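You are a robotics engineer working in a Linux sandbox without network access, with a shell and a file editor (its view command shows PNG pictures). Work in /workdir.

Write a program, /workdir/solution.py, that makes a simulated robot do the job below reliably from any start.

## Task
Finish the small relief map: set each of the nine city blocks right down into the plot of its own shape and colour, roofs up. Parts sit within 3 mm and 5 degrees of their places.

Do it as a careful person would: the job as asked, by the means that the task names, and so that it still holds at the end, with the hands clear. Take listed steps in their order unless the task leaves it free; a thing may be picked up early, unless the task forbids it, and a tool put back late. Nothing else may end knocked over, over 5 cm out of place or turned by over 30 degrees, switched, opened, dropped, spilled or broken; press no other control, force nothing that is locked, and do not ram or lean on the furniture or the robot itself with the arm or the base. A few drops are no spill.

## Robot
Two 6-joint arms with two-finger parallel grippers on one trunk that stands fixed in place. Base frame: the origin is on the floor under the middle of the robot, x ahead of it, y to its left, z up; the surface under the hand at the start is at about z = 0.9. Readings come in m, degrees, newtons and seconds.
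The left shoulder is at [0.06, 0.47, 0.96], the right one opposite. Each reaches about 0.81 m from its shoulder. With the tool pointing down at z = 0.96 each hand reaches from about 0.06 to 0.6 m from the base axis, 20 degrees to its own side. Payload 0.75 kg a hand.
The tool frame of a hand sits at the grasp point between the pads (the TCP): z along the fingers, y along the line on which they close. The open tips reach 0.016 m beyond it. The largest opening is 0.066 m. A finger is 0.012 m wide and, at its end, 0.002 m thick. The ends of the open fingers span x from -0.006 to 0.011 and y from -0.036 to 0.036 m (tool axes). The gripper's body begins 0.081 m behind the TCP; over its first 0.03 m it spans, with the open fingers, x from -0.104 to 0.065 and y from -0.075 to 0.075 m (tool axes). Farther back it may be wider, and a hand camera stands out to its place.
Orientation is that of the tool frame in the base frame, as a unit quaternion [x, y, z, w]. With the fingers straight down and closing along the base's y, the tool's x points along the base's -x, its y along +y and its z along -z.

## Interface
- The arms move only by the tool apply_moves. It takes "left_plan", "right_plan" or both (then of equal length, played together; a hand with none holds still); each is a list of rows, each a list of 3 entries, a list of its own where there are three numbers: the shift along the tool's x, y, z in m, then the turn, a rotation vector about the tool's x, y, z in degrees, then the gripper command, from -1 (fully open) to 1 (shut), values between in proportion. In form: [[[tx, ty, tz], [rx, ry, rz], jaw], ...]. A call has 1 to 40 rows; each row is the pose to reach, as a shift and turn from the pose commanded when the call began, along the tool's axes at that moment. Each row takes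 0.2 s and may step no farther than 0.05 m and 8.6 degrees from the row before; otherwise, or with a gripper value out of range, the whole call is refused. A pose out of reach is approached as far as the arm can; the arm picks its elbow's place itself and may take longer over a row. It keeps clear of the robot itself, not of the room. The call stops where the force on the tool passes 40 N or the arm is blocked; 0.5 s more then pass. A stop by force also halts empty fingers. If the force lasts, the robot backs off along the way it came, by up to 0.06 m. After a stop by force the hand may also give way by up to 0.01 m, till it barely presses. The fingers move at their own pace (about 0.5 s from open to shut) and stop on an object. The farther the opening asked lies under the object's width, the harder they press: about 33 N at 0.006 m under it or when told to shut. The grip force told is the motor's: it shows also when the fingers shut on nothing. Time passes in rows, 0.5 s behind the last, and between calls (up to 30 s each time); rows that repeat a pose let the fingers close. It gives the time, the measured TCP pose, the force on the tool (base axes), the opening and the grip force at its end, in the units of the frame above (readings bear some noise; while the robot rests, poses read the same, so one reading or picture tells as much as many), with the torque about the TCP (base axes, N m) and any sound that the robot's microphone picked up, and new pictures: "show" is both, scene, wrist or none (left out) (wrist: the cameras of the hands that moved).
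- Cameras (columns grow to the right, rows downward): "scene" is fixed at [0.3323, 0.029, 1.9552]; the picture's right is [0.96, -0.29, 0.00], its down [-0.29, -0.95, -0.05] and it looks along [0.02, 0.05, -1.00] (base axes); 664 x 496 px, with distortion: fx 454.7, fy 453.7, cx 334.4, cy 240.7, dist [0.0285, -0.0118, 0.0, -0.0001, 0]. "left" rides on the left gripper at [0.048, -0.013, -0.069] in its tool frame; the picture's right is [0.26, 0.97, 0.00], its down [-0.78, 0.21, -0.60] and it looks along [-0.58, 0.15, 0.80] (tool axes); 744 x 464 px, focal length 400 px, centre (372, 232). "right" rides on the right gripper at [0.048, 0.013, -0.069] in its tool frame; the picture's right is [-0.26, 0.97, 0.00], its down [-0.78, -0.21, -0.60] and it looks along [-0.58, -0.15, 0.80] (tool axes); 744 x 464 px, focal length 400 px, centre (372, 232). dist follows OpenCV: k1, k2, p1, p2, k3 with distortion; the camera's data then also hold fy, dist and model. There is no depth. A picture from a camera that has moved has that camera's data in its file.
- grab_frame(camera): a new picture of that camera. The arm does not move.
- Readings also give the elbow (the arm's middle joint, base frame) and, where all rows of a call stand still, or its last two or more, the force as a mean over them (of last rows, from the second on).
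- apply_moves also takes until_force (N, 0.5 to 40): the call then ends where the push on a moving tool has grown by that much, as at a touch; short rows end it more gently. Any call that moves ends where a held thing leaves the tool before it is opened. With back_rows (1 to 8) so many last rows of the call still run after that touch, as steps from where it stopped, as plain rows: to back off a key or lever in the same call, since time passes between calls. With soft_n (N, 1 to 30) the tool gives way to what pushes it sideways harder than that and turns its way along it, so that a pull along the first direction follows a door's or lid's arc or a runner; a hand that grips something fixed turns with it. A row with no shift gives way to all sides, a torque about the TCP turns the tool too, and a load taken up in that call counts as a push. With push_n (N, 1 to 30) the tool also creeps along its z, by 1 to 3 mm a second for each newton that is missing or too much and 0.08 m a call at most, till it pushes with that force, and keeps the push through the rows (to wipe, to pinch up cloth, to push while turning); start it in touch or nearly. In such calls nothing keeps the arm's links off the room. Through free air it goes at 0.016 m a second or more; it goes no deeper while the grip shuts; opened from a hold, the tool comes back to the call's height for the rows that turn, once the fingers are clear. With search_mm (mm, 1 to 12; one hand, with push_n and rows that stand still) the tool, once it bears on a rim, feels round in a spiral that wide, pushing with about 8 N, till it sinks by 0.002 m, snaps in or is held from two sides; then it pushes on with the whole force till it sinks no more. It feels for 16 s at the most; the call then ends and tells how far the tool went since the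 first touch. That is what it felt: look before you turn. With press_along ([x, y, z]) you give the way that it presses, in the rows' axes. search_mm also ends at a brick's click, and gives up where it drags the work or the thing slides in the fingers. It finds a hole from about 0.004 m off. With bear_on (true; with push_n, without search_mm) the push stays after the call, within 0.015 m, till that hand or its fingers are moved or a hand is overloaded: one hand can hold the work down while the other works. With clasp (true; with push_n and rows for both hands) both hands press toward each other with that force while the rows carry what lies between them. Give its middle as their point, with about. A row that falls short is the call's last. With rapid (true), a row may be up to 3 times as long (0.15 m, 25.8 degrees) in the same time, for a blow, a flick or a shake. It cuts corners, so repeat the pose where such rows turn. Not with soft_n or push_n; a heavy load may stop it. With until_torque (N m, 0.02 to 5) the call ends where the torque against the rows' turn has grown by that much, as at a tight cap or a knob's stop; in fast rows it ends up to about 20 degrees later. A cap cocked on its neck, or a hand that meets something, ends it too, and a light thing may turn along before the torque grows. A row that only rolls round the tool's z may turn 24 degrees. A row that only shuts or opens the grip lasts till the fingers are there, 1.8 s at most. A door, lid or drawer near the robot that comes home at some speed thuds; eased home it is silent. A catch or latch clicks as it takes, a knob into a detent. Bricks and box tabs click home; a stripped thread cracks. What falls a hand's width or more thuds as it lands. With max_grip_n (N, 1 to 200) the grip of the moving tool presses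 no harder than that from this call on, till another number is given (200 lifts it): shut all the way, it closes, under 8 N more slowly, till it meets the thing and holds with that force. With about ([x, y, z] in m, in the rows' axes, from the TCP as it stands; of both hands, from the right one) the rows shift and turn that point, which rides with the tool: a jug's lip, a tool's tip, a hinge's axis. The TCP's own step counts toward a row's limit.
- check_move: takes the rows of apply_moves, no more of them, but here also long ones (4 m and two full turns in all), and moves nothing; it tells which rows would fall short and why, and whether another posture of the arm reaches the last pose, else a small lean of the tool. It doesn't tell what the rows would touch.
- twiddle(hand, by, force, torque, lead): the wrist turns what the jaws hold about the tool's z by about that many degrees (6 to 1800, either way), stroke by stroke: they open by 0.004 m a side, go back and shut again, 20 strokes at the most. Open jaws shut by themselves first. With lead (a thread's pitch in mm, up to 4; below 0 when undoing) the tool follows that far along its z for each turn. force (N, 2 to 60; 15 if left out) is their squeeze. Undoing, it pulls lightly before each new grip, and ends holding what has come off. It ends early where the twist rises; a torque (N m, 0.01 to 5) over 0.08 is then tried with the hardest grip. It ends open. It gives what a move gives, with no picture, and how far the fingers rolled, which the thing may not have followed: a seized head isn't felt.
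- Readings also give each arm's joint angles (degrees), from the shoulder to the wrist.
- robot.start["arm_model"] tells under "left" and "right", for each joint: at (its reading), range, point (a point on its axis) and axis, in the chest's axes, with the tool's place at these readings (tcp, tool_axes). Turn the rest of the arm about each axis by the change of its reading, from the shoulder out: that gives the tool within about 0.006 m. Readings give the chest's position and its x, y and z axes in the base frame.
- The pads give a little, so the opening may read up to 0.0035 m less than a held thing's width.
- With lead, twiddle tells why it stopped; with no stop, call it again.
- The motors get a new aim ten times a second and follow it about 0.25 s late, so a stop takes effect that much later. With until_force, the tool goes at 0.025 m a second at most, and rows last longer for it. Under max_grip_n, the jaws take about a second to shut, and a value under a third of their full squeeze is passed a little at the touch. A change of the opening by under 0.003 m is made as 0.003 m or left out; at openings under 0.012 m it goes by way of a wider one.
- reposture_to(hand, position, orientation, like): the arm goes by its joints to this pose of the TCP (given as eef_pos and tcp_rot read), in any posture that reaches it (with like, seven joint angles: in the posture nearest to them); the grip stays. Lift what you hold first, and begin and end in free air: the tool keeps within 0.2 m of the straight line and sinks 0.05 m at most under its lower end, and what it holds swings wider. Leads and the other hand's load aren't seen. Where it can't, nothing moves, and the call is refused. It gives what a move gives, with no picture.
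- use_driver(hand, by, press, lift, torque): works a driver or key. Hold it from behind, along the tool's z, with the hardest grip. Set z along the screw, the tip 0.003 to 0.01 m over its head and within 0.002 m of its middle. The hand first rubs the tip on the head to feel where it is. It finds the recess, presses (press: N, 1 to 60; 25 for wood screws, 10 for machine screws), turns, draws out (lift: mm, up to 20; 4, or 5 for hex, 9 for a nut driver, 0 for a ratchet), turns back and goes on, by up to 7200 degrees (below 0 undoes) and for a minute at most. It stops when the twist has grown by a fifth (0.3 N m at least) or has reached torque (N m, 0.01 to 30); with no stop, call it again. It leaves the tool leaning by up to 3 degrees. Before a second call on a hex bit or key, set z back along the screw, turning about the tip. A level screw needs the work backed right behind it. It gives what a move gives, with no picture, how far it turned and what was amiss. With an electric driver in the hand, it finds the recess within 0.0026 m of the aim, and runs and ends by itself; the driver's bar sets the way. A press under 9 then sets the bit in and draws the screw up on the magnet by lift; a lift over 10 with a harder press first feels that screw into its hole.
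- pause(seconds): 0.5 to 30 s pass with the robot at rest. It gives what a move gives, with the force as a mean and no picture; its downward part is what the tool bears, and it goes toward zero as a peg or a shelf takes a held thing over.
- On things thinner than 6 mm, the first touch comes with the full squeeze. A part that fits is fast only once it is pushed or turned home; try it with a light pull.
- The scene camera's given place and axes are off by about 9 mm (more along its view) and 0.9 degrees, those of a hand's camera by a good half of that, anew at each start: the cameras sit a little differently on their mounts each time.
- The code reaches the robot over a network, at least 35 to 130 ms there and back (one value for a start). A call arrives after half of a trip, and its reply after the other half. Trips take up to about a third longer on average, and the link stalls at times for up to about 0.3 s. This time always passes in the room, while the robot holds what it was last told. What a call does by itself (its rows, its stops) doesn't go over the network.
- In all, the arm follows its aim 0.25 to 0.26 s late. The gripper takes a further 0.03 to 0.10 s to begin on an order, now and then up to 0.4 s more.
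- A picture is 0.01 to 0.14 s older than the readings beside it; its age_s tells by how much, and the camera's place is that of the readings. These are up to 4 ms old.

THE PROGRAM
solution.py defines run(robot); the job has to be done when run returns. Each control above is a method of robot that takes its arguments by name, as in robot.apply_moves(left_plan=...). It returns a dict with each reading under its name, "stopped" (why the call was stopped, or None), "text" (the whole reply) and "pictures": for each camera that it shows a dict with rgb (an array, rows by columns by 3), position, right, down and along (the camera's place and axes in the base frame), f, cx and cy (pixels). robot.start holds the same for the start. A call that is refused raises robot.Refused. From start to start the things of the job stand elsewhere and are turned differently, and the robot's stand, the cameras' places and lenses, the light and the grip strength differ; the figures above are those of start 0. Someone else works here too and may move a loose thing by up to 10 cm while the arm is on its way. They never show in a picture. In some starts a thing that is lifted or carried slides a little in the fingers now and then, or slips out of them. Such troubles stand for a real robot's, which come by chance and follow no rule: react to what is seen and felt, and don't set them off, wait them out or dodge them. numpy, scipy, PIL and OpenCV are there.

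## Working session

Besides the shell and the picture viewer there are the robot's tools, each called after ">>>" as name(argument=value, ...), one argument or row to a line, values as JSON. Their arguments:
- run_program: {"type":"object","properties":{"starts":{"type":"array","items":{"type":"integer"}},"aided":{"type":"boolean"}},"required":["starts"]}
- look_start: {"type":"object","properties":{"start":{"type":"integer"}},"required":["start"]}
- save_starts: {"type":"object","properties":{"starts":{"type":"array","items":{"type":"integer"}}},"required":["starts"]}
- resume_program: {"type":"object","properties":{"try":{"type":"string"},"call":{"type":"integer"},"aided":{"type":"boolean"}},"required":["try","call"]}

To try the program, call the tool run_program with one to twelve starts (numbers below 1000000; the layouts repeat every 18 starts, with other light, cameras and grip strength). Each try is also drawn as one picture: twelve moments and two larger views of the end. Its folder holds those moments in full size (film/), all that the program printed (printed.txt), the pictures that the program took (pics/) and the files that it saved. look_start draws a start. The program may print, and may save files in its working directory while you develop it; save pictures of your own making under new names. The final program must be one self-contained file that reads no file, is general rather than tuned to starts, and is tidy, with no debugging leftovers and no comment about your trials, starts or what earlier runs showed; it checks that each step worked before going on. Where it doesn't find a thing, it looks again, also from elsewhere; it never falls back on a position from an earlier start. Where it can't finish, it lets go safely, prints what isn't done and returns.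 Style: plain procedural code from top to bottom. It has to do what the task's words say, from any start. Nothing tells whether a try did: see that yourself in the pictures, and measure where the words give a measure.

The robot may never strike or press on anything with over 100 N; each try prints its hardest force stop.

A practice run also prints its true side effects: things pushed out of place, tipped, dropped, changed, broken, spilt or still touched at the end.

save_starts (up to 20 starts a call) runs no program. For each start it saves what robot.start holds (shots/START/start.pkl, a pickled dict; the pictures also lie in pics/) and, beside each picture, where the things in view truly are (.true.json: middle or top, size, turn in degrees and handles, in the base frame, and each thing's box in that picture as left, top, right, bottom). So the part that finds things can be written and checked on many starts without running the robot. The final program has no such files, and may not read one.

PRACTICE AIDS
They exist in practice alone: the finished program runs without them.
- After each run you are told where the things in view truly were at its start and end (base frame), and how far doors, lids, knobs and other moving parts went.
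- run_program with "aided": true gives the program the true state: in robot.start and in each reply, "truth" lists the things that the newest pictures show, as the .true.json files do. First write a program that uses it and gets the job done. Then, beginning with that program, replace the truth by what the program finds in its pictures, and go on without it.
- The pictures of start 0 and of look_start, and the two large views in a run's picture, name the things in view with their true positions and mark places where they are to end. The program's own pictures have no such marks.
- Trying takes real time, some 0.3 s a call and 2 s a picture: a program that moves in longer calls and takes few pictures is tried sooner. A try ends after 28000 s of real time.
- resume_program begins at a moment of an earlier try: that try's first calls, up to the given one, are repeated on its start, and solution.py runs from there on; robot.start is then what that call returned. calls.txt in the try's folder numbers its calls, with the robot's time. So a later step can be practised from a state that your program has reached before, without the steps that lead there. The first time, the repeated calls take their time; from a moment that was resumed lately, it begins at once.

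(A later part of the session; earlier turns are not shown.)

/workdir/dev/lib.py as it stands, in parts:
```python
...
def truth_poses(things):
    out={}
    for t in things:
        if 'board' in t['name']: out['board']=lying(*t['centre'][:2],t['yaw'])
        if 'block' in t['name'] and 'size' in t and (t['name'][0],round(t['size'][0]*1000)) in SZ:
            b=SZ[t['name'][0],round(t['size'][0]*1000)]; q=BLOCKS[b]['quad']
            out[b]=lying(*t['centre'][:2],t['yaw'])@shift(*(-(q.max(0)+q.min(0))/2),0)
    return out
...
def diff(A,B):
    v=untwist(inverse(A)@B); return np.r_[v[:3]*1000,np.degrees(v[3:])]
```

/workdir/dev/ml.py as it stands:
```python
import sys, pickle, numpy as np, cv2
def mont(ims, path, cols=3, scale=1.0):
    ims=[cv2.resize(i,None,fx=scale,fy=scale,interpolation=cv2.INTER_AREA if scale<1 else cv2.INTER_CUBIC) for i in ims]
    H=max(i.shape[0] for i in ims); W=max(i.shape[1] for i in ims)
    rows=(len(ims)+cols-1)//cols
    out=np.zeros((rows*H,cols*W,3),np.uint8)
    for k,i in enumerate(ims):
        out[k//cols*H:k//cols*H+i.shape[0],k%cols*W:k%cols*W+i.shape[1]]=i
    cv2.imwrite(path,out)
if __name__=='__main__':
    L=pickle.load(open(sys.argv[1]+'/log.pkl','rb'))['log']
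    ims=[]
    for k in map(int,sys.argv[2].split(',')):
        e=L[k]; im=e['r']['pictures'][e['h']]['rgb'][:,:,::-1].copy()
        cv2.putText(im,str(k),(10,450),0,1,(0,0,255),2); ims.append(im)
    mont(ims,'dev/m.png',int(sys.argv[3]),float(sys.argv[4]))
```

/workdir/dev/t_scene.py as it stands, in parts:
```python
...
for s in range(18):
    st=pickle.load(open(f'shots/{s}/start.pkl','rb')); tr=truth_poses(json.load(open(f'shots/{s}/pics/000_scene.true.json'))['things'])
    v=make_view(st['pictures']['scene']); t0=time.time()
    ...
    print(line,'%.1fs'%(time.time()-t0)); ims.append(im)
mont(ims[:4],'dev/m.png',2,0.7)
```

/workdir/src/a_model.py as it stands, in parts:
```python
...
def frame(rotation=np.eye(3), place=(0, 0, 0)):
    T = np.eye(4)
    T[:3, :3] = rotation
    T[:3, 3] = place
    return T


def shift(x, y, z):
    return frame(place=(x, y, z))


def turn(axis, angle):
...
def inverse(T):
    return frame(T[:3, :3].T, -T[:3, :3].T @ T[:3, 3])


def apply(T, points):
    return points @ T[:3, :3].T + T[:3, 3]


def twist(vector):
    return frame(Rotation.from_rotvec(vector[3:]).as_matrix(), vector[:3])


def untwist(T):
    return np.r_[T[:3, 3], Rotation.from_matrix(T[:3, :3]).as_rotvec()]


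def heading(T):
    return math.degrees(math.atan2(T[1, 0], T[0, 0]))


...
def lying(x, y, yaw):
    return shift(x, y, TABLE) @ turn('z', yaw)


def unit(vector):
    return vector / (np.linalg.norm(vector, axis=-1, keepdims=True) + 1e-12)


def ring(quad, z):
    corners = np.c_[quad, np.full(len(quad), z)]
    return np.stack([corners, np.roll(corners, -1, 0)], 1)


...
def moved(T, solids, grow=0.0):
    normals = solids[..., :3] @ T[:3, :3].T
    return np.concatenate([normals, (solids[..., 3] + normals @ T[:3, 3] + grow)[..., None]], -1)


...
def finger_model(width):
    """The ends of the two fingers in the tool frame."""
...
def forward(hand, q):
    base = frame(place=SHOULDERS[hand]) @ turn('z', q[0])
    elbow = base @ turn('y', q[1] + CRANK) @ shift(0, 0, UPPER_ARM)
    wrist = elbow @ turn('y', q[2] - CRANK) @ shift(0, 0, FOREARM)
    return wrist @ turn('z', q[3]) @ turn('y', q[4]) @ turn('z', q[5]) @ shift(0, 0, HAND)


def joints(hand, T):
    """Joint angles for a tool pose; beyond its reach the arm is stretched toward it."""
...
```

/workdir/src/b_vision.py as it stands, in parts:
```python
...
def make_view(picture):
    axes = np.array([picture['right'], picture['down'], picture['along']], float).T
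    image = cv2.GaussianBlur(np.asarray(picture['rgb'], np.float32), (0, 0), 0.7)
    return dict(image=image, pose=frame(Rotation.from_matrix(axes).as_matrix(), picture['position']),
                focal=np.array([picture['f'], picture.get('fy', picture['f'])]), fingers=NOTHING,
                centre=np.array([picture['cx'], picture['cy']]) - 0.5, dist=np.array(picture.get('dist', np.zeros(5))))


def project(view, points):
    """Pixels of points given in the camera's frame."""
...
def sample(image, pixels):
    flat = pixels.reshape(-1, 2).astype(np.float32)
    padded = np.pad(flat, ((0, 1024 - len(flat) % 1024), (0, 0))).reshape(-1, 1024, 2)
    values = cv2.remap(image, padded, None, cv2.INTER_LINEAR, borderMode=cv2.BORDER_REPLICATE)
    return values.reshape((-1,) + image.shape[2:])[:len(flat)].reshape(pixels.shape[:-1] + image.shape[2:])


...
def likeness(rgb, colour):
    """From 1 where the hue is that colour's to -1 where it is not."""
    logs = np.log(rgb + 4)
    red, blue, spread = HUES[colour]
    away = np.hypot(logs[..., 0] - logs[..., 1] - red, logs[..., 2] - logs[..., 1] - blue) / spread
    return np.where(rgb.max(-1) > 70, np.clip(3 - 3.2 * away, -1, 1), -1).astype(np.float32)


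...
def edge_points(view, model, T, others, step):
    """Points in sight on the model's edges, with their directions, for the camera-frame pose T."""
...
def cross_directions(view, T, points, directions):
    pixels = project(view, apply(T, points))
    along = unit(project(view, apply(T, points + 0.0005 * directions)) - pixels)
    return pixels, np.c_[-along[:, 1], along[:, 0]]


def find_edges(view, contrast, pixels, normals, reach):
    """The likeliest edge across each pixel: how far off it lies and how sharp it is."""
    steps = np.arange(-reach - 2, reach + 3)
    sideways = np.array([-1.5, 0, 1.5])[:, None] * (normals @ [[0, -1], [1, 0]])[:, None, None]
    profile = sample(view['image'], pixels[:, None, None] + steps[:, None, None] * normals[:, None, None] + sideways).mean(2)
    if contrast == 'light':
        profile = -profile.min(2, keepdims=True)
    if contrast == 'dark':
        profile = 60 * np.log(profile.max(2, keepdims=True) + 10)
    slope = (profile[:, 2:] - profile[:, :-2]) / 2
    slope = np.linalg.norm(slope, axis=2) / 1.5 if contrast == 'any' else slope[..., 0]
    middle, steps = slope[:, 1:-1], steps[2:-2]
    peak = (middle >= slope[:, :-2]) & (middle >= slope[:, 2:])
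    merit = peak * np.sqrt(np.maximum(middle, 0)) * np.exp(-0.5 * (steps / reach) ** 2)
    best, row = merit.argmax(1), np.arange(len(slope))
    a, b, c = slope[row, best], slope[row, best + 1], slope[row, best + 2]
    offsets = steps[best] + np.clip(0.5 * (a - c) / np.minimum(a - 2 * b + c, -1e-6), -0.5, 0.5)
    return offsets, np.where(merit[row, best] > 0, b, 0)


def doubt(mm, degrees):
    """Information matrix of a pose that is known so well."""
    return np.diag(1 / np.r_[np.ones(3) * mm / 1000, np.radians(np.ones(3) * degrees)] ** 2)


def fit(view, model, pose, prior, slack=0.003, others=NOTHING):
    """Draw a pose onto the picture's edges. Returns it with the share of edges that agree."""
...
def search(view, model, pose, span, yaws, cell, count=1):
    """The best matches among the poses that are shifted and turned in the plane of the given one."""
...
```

```bash
cd /workdir; sed -i 's/profile = 60 \* np.log/profile = -60 * np.log/' src/b_vision.py
cat > src/c_motion.py <<'E'


# ---------------------------------------------------------------- motion
# 'rig' holds the robot, its last reply and what is known of each arm. Poses are
# true ones: the joint offsets turn them into readings and back.

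def make_rig(robot):
    rig = dict(robot=robot, reply=robot.start)
    for hand in HANDS:
        read = read_pose(rig, hand)
        mount = inverse(read) @ make_view(robot.start['pictures'][hand])['pose']
        rig[hand] = dict(command=read, offsets=np.zeros(6), mount=mount, opening=OPEN)
    return rig


def read_pose(rig, hand):
    return frame(Rotation.from_quat(rig['reply'][hand + '_tcp_rot']).as_matrix(), rig['reply'][hand + '_eef_pos'])


def tool_pose(rig, hand):
    return forward(hand, joints(hand, read_pose(rig, hand)) + rig[hand]['offsets'])


def as_read(rig, hand, pose):
    return forward(hand, joints(hand, pose) - rig[hand]['offsets'])


def between(hand, start, goal, fine=1.0):
    """Rows from start to goal: a straight line, with the wrist's joints turning evenly."""
    q0, q1 = joints(hand, start), joints(hand, goal)
    count = 1 + int(max(np.linalg.norm(goal[:3, 3] - start[:3, 3]) / 0.03, np.abs(q1 - q0).sum() / 12) * fine)
    while True:
        path = [frame(forward(hand, q0 + (q1 - q0) * part)[:3, :3], start[:3, 3] + (goal[:3, 3] - start[:3, 3]) * part)
                for part in np.arange(count + 1) / count]
        if max(np.linalg.norm(untwist(inverse(a) @ b)[3:]) for a, b in zip(path, path[1:])) < math.radians(8):
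            return path[1:]
        count += 1 + count // 8


def play(rig, hand, path, **options):
    """Send commanded poses to one arm. Returns whether it went through them all."""
    arm = rig[hand]
    jaw = float(np.clip(1 - 2 * arm['opening'] / OPEN, -1, 1))
    for first in range(0, len(path), 40):
        steps = [untwist(inverse(arm['command']) @ pose) for pose in path[first:first + 40]]
        rows = [[step[:3].tolist(), np.degrees(step[3:]).tolist(), jaw] for step in steps]
        rig['reply'] = rig['robot'].apply_moves(**{hand + '_plan': rows}, **options)
        if rig['reply']['stopped'] or 'out of reach' in rig['reply']['text']:
            arm['command'] = read_pose(rig, hand)
            return False
        arm['command'] = path[first:first + 40][-1]
    return True


def go(rig, hand, goals, fine=1.0, **options):
    path = [rig[hand]['command']]
    for goal in goals:
        path += between(hand, path[-1], as_read(rig, hand, goal), fine)
    return play(rig, hand, path[1:] + path[-1:], **options)


def nudge(rig, hand, start, goals, fine=1.0, **options):
    """Move the command as the way from start through the goals does, keeping its lead over the arm."""
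    lead = inverse(as_read(rig, hand, start)) @ rig[hand]['command']
    path = [rig[hand]['command']]
    for goal in goals:
        path += between(hand, path[-1], as_read(rig, hand, goal) @ lead, fine)
    return play(rig, hand, path[1:] + path[-1:], **options)


def settle(rig, hand, goal, points, within, tries=10):
    """Creep up on the goal till the given tool-frame points lie within so much (across, upright) of it."""
    for _ in range(tries):
        now = tool_pose(rig, hand)
        errors = apply(goal, points) - apply(now, points)
        if np.linalg.norm(errors[:, :2], axis=1).max() < within[0] and abs(errors[:, 2].mean()) < within[1]:
            return True
        if not nudge(rig, hand, now, [now @ twist(0.8 * untwist(inverse(now) @ goal))]):
            return False
    return False


def set_opening(rig, hand, opening, **options):
    rig[hand]['opening'] = min(opening, OPEN)
    play(rig, hand, [rig[hand]['command']] * 3, **options)


def raised(pose, height):
    return shift(0, 0, height) @ pose


def look(rig, hand):
    rig['reply'] = rig['robot'].grab_frame(camera=hand)
    view = make_view(rig['reply']['pictures'][hand])
    view['pose'] = tool_pose(rig, hand) @ rig[hand]['mount']
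    view['fingers'] = moved(inverse(rig[hand]['mount']), finger_model(rig['reply'][hand + '_width'])['solids'], 0.001)
    return view
E
cat > src/d_plan.py <<'E'


# ---------------------------------------------------------------- planning

def box_points(xs, ys, zs):
    return np.array([[x, y, z] for x in xs for y in ys for z in zs]) / 1000


HAND_POINTS = np.concatenate([
    box_points((-104, -80, -55), (-23, 0, 23), (-90, -135)), box_points((-32, 0, 32), (-76, -40, 0, 40, 76), (-78, -115)),
    box_points((35, 65), (-28, 0, 28), (-58, -95)), box_points((-25, 25), (-60, -30, 30, 60), (-40,)),
    box_points((-40, 40), (-40, 40), (-160, -210))])
TILTS = (20, 10, 0, -10, -20, -28, -35)
GRIP_DEPTH = 0.009


def pointing(place, yaw, tilt):
    """A tool pose with the fingers down; a negative tilt makes the camera look more steeply."""
    return frame(place=place) @ turn('z', yaw) @ turn('y', 180 - tilt)


def grasps_of(block):
    """Tool poses on the pair of sides that is nearest to parallel and fits between the fingers."""
    sides, choices = block['solids'][0, :4], []
    for a, b in (sides[[0, 2]], sides[[1, 3]]):
        across = unit(a[:2] - b[:2])
        reach_a, reach_b = a[3] / (a[:2] @ across), b[3] / (b[:2] @ across)
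        if reach_a - reach_b < OPEN - 0.011:
            choices.append((a[:2] @ b[:2], reach_a - reach_b, across * (reach_a + reach_b) / 2, across))
    _, width, middle, across = min(choices, key=lambda choice: choice[0])
    yaw = math.degrees(math.atan2(-across[0], across[1]))
    return [dict(width=width, tilt=tilt,
                 pose=pointing([*middle, block['top'] - GRIP_DEPTH + 0.004 * abs(math.sin(math.radians(tilt)))], yaw + flip, tilt)
                 @ shift(*-FINGERTIP))
            for flip in (0, 180) for tilt in TILTS]


GRASPS = [grasps_of(block) for block in BLOCKS]


def strain(rig, hand, pose):
    """How near the arm is to its limits in this pose; infinite beyond them."""
    q = joints(hand, pose) - rig[hand]['offsets']
    room = np.minimum(q - JOINT_LOW, JOINT_HIGH - q)
    return math.inf if room.min() < 0 else float((np.maximum(1 - room / [10, 10, 22, 40, 14, 10], 0) ** 2).sum() * 2)


def standpoints(rig, hand, point, distance):
    """Tool poses from which the camera sees the point between the fingers, with their costs."""
    sight = apply(rig[hand]['mount'], np.array([0, -0.15 * distance, distance]))
    found = []
    for yaw in range(0, 360, 20):
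        for tilt in (10, -5, -20, -35):
            pose = pointing(point, yaw, tilt) @ shift(*-sight)
            cost = strain(rig, hand, pose) + (tilt + 35) / 40
            if cost < math.inf:
                found.append((cost, pose))
    return sorted(found, key=lambda entry: entry[0])
E
cat > src/e_calib.py <<'E'


# ---------------------------------------------------------------- calibration

def fit_fingers(view, mount, width):
    """The camera's true place on the hand, from the outline of the fingers."""
    model, view = finger_model(width), dict(view, pose=mount, fingers=NOTHING)
    points, directions = edge_points(view, model, inverse(mount), NOTHING, 0.003)
    _, normals = cross_directions(view, inverse(mount), points, directions)
    shifts = np.mgrid[-18:19:1.5, -18:19:1.5, -24:25:3].reshape(3, -1).T / 1000
    pixels = project(view, apply(inverse(mount), points + shifts[:, None]))
    light = cv2.GaussianBlur(np.clip(view['image'].max(2), 50, 110), (0, 0), 3)
    best = (sample(light, pixels - 4 * normals) - sample(light, pixels + 4 * normals)).sum(1).argmax()
    pose, support = fit(view, model, shift(*shifts[best]), doubt(5, 0.3), 0.003)
    return inverse(pose) @ mount, support


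def solve_offsets(sightings, board):
    """Joint offsets of both arms, and the board's pose, from (hand, joints read, board seen from the tool)."""
    def misses(x):
        place = board @ shift(*x[12:15] / 1000) @ turn('z', x[15])
        out = [x[:12] / 2.5, x[12:] / [15, 15, 1.5, 1]]
        for hand, q, seen in sightings:
            offsets = x[:6] if hand == HANDS[0] else x[6:12]
            out.append(untwist(inverse(place) @ forward(hand, q + offsets) @ seen) / np.repeat([0.0008, 0.005], 3))
        return np.concatenate(out)

    x = np.zeros(16)
    for _ in range(4):
        miss = misses(x)
        jacobian = np.array([(misses(x + 0.001 * step) - miss) / 0.001 for step in np.eye(16)]).T
        x -= np.linalg.lstsq(jacobian, miss, rcond=None)[0]
    worst = np.abs(misses(x)[16:]).max()
    return dict(zip(HANDS, (x[:6], x[6:12]))), board @ shift(*x[12:15] / 1000) @ turn('z', x[15]), worst
E
cat > dev/t_fing.py <<'E'
exec(open('/workdir/dev/lib.py').read())
cal=pickle.load(open('dev/cal2.pkl','rb'))
class R: pass
for run in ('004_start2','004_start3','004_start11'):
  D=pickle.load(open(f'runs/{run}/log.pkl','rb')); rb=R(); rb.start=D['start']; rig=make_rig(rb); tr=truth_poses(D['start']['truth'])
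  for e in D['log']:
    if e['tag'] not in('jaw','board') or e['jaw']>0: continue
    h=e['h']; v=make_view(e['r']['pictures'][h]); t0=time.time()
    M,s=fit_fingers(v,rig[h]['mount'],e['r'][h+'_width']); line=f"{run} {h} {e['tag']} {e['jaw']} {s:.2f} {diff(cal[run,h][1],M)}"
    if e['tag']=='board':
        rig['reply']=e['r']; v['pose']=read_pose(rig,h)@M; v['fingers']=moved(inverse(M),finger_model(e['r'][h+'_width'])['solids'],0.001)
        sc,P=search(v,BOARD,tr['board'],0.06,range(-12,13,2),0.002)[0]; P,s=fit(v,BOARD,P,doubt(20,6),0.01)
        line+=' board %.2f %.2f d %.2f'%(sc,s,np.linalg.norm((P-v['pose'])[:3,3]))+str(diff(tr['board'],P))
    print(line,'%.1f'%(time.time()-t0))
for b in range(9): print(b,GRASPS[b][2]['width'],GRASPS[b][2]['pose'][:3,3]*1000,GRASPS[b][2]['pose'][:3,1])
E
python dev/t_fing.py
```

```text
004_start2 right jaw -0.5 0.96 [-1.07  0.59  0.14  0.41  0.6   0.03] 0.1
004_start2 right jaw 0 0.67 [-1.76 -0.36  5.07  0.46  0.66 -0.  ] 0.1
004_start2 right jaw -1 0.92 [-1.12  0.66 -0.03  0.41  0.6   0.05] 0.1
004_start2 right board -1 0.97 [-1.2   0.68 -0.16  0.39  0.63  0.03] board 0.26 0.99 d 0.31[  9.84 -16.46  -7.71  -6.02   0.77  -3.5 ] 0.2
004_start2 right board -1 0.95 [-1.21  0.67 -0.18  0.39  0.63  0.03] board 0.18 0.99 d 0.25[ 10.83 -10.84  -8.56  -6.38   0.91  -4.08] 0.2
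004_start2 right board -1 0.98 [-1.16  0.69 -0.13  0.38  0.6   0.01] board 0.26 1.00 d 0.22[ 7.52 -8.46 -6.04 -6.85  1.17 -3.72] 0.2
004_start2 right board -1 0.85 [-1.26  0.74 -0.04  0.43  0.66  0.07] board 0.39 0.95 d 0.23[ 12.09 -10.8   -5.01  -5.93  -0.15  -4.23] 0.2
004_start2 right board -1 0.95 [-1.23  0.75 -0.3   0.38  0.63  0.01] board 0.43 0.95 d 0.26[ 14.21 -10.96  -9.33  -5.38   0.39  -5.12] 0.2
004_start2 right board -1 0.98 [-1.23  0.76 -0.35  0.4   0.62  0.01] board 0.33 0.96 d 0.23[ 15.65  -6.23 -10.45  -5.36   0.56  -5.61] 0.2
004_start2 right board -1 0.94 [-1.19  0.78 -0.17  0.42  0.61  0.04] board 0.38 0.99 d 0.20[16.5  -5.4  -7.66 -4.96  0.03 -5.81] 0.2
004_start2 right board -1 0.93 [-1.27  0.64 -0.15  0.36  0.64  0.02] board 0.43 1.00 d 0.22[ 9.94 -9.48 -3.88 -5.41  0.99 -4.12] 0.2
004_start2 right board -1 0.90 [-1.27  0.78 -0.37  0.39  0.63 -0.01] board 0.59 0.96 d 0.25[  2.85 -14.11  -1.7   -5.91   1.65  -3.07] 0.2
004_start2 right board -1 0.96 [-1.25  0.73 -0.3   0.38  0.63 -0.  ] board 0.54 0.99 d 0.22[ 3.88 -9.89 -3.63 -6.13  1.87 -3.54] 0.2
004_start2 right board -1 0.96 [-1.22  0.66 -0.17  0.39  0.63  0.01] board 0.29 0.94 d 0.27[  9.22 -15.28  -4.64  -6.21   0.8   -3.74] 0.2
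004_start2 left jaw -0.5 1.00 [ 0.03  0.1   0.26  0.12 -0.    0.07] 0.1
004_start2 left jaw 0 0.98 [ 0.09  0.14  0.08  0.13 -0.03  0.13] 0.1
004_start2 left jaw -1 1.00 [-0.02  0.13 -0.03  0.09  0.02  0.06] 0.1
004_start3 right jaw -0.5 0.92 [-0.67 -0.39 -0.14 -0.32  0.42 -0.03] 0.1
004_start3 right jaw 0 0.89 [-0.8  -0.44 -0.39 -0.31  0.5  -0.22] 0.1
004_start3 right jaw -1 0.94 [-0.57 -0.34 -0.06 -0.28  0.36  0.02] 0.1
004_start3 right board -1 0.89 [-0.66 -0.26 -0.12 -0.3   0.39 -0.06] board 0.70 1.00 d 0.30[ 3.61 -3.94 -2.15 -1.08 -0.71  0.29] 0.2
004_start3 right board -1 0.95 [-0.63 -0.38 -0.06 -0.32  0.38 -0.03] board 0.66 1.00 d 0.24[ 1.85 -1.35 -2.24 -1.04 -0.67 -0.11] 0.2
004_start3 right board -1 0.78 [-1.04  0.36 -0.72 -0.3   0.61 -0.46] board 0.61 0.97 d 0.21[ 0.48 -0.67 -0.04 -1.15 -0.57  0.1 ] 0.2
004_start3 right board -1 0.86 [-0.61 -0.47 -0.14 -0.38  0.39 -0.02] board 0.66 0.99 d 0.22[ 4.14 -2.1  -2.6  -1.1  -1.55 -0.14] 0.2
004_start3 right board -1 0.91 [-0.63 -0.29 -0.15 -0.29  0.38  0.03] board 0.63 0.98 d 0.24[ 5.37  0.85 -4.82 -0.27 -1.66 -0.12] 0.2
004_start3 right board -1 0.95 [-0.63 -0.29 -0.07 -0.26  0.38  0.02] board 0.54 1.00 d 0.21[ 3.97  2.32 -4.93 -0.24 -1.61 -0.42] 0.2
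004_start3 right board -1 0.93 [-0.69 -0.24 -0.07 -0.26  0.4   0.01] board 0.51 1.00 d 0.19[ 3.8   2.41 -4.95 -0.3  -1.64 -0.31] 0.2
004_start3 right board -1 0.81 [-0.77 -0.2  -0.18 -0.3   0.46 -0.08] board 0.45 0.97 d 0.21[ 2.68  0.3  -2.64 -0.25 -0.63  0.08] 0.1
004_start3 right board -1 0.81 [-0.8  -0.2  -0.19 -0.29  0.46 -0.08] board 0.65 1.00 d 0.24[ 2.9  -0.67 -1.39 -0.47 -1.05  0.04] 0.2
004_start3 right board -1 0.93 [-0.64 -0.32 -0.04 -0.27  0.37  0.02] board 0.61 1.00 d 0.21[ 1.6   0.59 -1.75 -0.49 -1.07 -0.51] 0.2
004_start3 right board -1 0.96 [-0.6  -0.35 -0.08 -0.29  0.35 -0.03] board 0.72 0.95 d 0.26[ 2.82 -2.73 -2.25 -1.08 -0.65  0.16] 0.2
004_start3 left jaw -0.5 1.00 [-0.11  0.18 -0.04  0.12  0.06 -0.07] 0.1
004_start3 left jaw 0 1.00 [-0.19  0.3  -0.57  0.14  0.09 -0.13] 0.1
004_start3 left jaw -1 1.00 [-0.08  0.14  0.02  0.09  0.05 -0.04] 0.1
004_start11 right jaw -0.5 1.00 [ 0.28 -0.43  0.01 -0.23 -0.14 -0.01] 0.0
004_start11 right jaw 0 1.00 [ 0.25 -0.54  0.4  -0.23 -0.14 -0.02] 0.0
004_start11 right jaw -1 1.00 [ 0.3  -0.41  0.05 -0.22 -0.14 -0.01] 0.1
004_start11 right board -1 0.94 [ 0.23 -0.41  0.03 -0.23 -0.12 -0.03] board 0.63 0.98 d 0.31[ 2.84 -1.85  1.4  -1.3  -1.54 -2.85] 0.1
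004_start11 right board -1 0.94 [ 0.22 -0.39 -0.01 -0.24 -0.11 -0.02] board 0.56 0.97 d 0.25[ 1.4  -0.43  1.69 -1.5  -1.77 -3.29] 0.1
004_start11 right board -1 1.00 [ 0.27 -0.41 -0.01 -0.23 -0.13  0.  ] board 0.38 1.00 d 0.22[ 0.1   0.32  2.74 -1.47 -2.23 -3.72] 0.2
004_start11 right board -1 0.95 [ 0.39 -0.41 -0.07 -0.24 -0.18 -0.01] board 0.56 1.00 d 0.23[ 2.64 -1.33  1.54 -1.56 -2.01 -3.15] 0.2
004_start11 right board -1 1.00 [ 0.31 -0.41 -0.03 -0.23 -0.15  0.  ] board 0.63 1.00 d 0.25[ 7.22 -2.27 -0.39 -1.76 -2.73 -2.87] 0.2
004_start11 right board -1 0.97 [ 0.29 -0.42 -0.02 -0.23 -0.14  0.01] board 0.60 1.00 d 0.22[ 5.43  0.02 -0.5  -1.71 -2.95 -3.02] 0.2
004_start11 right board -1 0.99 [ 0.31 -0.39 -0.02 -0.23 -0.15  0.  ] board 0.58 1.00 d 0.20[ 3.78 -0.11 -0.81 -1.83 -2.41 -3.23] 0.2
004_start11 right board -1 0.99 [ 0.27 -0.45  0.05 -0.23 -0.13  0.02] board 0.51 0.99 d 0.22[ 2.5   0.17  1.01 -0.93 -1.85 -3.18] 0.1
004_start11 right board -1 0.95 [ 0.25 -0.44  0.03 -0.23 -0.13 -0.01] board 0.55 0.99 d 0.24[ 6.47 -1.46  2.58 -1.18 -2.9  -3.05] 0.2
004_start11 right board -1 1.00 [ 0.28 -0.42  0.02 -0.23 -0.14 -0.01] board 0.51 1.00 d 0.22[ 3.93 -0.78  2.98 -1.4  -2.95 -3.29] 0.1
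004_start11 right board -1 0.98 [ 0.24 -0.4  -0.01 -0.23 -0.12 -0.02] board 0.65 0.97 d 0.27[ 2.6  -1.62  1.47 -1.28 -1.51 -2.89] 0.1
004_start11 left jaw -0.5 0.96 [-0.4   0.88  0.05  0.61  0.25  0.13] 0.1
004_start11 left jaw 0 0.97 [-0.41  0.93  0.23  0.65  0.27  0.13] 0.0
004_start11 left jaw -1 0.97 [-0.48  0.77  0.12  0.55  0.29  0.14] 0.1
004_start11 left board -1 0.94 [-0.47  0.8   0.08  0.57  0.29  0.2 ] board 0.65 1.00 d 0.30[ 5.41  1.16  1.17  1.34 -1.77  0.63] 0.1
004_start11 left board -1 0.90 [-0.45  0.78  0.08  0.55  0.28  0.21] board 0.61 1.00 d 0.24[ 3.55 -0.06  1.8   1.58 -1.84  1.2 ] 0.2
004_start11 left board -1 0.96 [-0.49  0.77  0.11  0.55  0.29  0.2 ] board 0.48 0.99 d 0.20[ 3.23 -1.37  0.43  1.77 -2.13  1.47] 0.2
004_start11 left board -1 0.94 [-0.48  0.77  0.11  0.57  0.3   0.15] board 0.47 1.00 d 0.22[ 4.59  2.25  1.87  1.86 -1.88  0.53] 0.1
004_start11 left board -1 0.84 [-0.51  0.94 -0.02  0.59  0.3   0.24] board 0.57 1.00 d 0.23[ 5.05  4.55  4.53  2.65 -1.82  0.65] 0.1
004_start11 left board -1 0.90 [-0.51  0.83  0.05  0.57  0.3   0.19] board 0.46 1.00 d 0.20[ 2.8   3.01  4.81  2.88 -1.7   1.13] 0.2
004_start11 left board -1 0.95 [-0.49  0.84  0.04  0.56  0.29  0.18] board 0.45 1.00 d 0.18[ 3.44  2.28  4.91  2.58 -1.82  0.84] 0.1
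004_start11 left board -1 0.84 [-0.53  0.8   0.12  0.57  0.3   0.14] board 0.56 1.00 d 0.22[ 1.84  0.74  3.18  1.56 -0.86  0.56] 0.2
004_start11 left board -1 0.86 [-0.56  0.85  0.1   0.6   0.31  0.13] board 0.67 1.00 d 0.23[ 3.69  3.89  1.23  2.53 -1.17  0.62] 0.2
004_start11 left board -1 0.88 [-0.59  0.79  0.12  0.55  0.33  0.15] board 0.61 1.00 d 0.21[ 3.01  1.63  1.11  2.66 -1.36  1.16] 0.2
0 0.03651315197271714 [-3.7  -1.62 24.7 ] [-0.08 -1.    0.  ]
1 0.04311807207747626 [-3.4   3.65 26.5 ] [-0.04 -1.    0.  ]
2 0.04846865008087385 [-3.6  -1.35 24.7 ] [-0.04 -1.    0.  ]
3 0.04972540400460222 [ 0.82 -3.46 26.5 ] [0.99 0.17 0.  ]
4 0.04657224800707276 [-3.51 -2.71 24.7 ] [ 0.01 -1.    0.  ]
5 0.03343085956160337 [-3.58  1.52 26.5 ] [ 0.02 -1.    0.  ]
6 0.03619984826637748 [-3.45 -1.83 24.7 ] [ 0.06 -1.    0.  ]
7 0.04344645328595832 [-3.68  2.25 26.5 ] [ 0.05 -1.    0.  ]
8 0.05107464195264426 [-3.48 -1.49 24.7 ] [ 0.05 -1.    0.  ]
```

```bash
cd /workdir; cat > dev/t_clut.py <<'E'
exec(open('/workdir/dev/lib.py').read())
def disc(r): return cv2.getStructuringElement(cv2.MORPH_ELLIPSE,(2*r+1,2*r+1))
ims=[]
for s in map(int,sys.argv[1].split(',')):
    st=pickle.load(open(f'shots/{s}/start.pkl','rb')); tr=truth_poses(json.load(open(f'shots/{s}/pics/000_scene.true.json'))['things'])
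    v=make_view(st['pictures']['scene'])
    c=search(v,BOARD,tr['board'],0.04,range(-4,5,2),0.003); T,sup=fit(v,BOARD,c[0][1],doubt([5,5,3],[.3,.3,3]),0.005)
    v['pose']=tr['board']@inverse(lying(*T[:2,3],heading(T)))@v['pose']
    im=v['image']; logs=np.log(im+20)
    table=cv2.morphologyEx(np.uint8(likeness(im,'table')>0),cv2.MORPH_OPEN,disc(4))
    top=np.zeros_like(table); cv2.fillConvexPoly(top,cv2.convexHull(cv2.findNonZero(table)),1)
    grad=np.hypot(cv2.Sobel(logs,cv2.CV_32F,1,0),cv2.Sobel(logs,cv2.CV_32F,0,1)).max(2)/8
    paper=(likeness(im,'grey')>0)&(im.min(2)>1.15*np.median(im[table>0].max(1)))
    busy=np.uint8(((grad>0.04)|~((likeness(im,'table')>-0.9)|paper))&(cv2.erode(top,disc(3))>0))
    for k,P in tr.items():
        m=BOARD if k=='board' else BLOCKS[k]
        px=project(v,apply(inverse(v['pose'])@P,np.r_[ring(m['quad'],0)[:,0],ring(m['quad'],0.025)[:,0]]))
        known=np.zeros_like(busy); cv2.fillConvexPoly(known,cv2.convexHull(np.int32(px)),1); busy[cv2.dilate(known,disc(7))>0]=0
    n,lab,stats,_=cv2.connectedComponentsWithStats(busy); busy=np.uint8((stats[:,4]>40)[lab]&(busy>0))
    solid=cv2.morphologyEx(cv2.morphologyEx(busy,cv2.MORPH_CLOSE,disc(14)),cv2.MORPH_OPEN,disc(5))
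    o=im[:,:,::-1].astype(np.uint8).copy(); o[busy>0]=o[busy>0]*0.6+np.array([100,0,0])
    cv2.drawContours(o,cv2.findContours(solid,cv2.RETR_LIST,cv2.CHAIN_APPROX_NONE)[0],-1,(0,0,255),1); cv2.putText(o,str(s),(10,30),0,1,(0,255,255),2)
    ims.append(o[:,180:])
mont(ims,'dev/m.png',3,1.1)
E
python dev/t_clut.py 0,1,2,5,9,10
```

```text
(no output)
```

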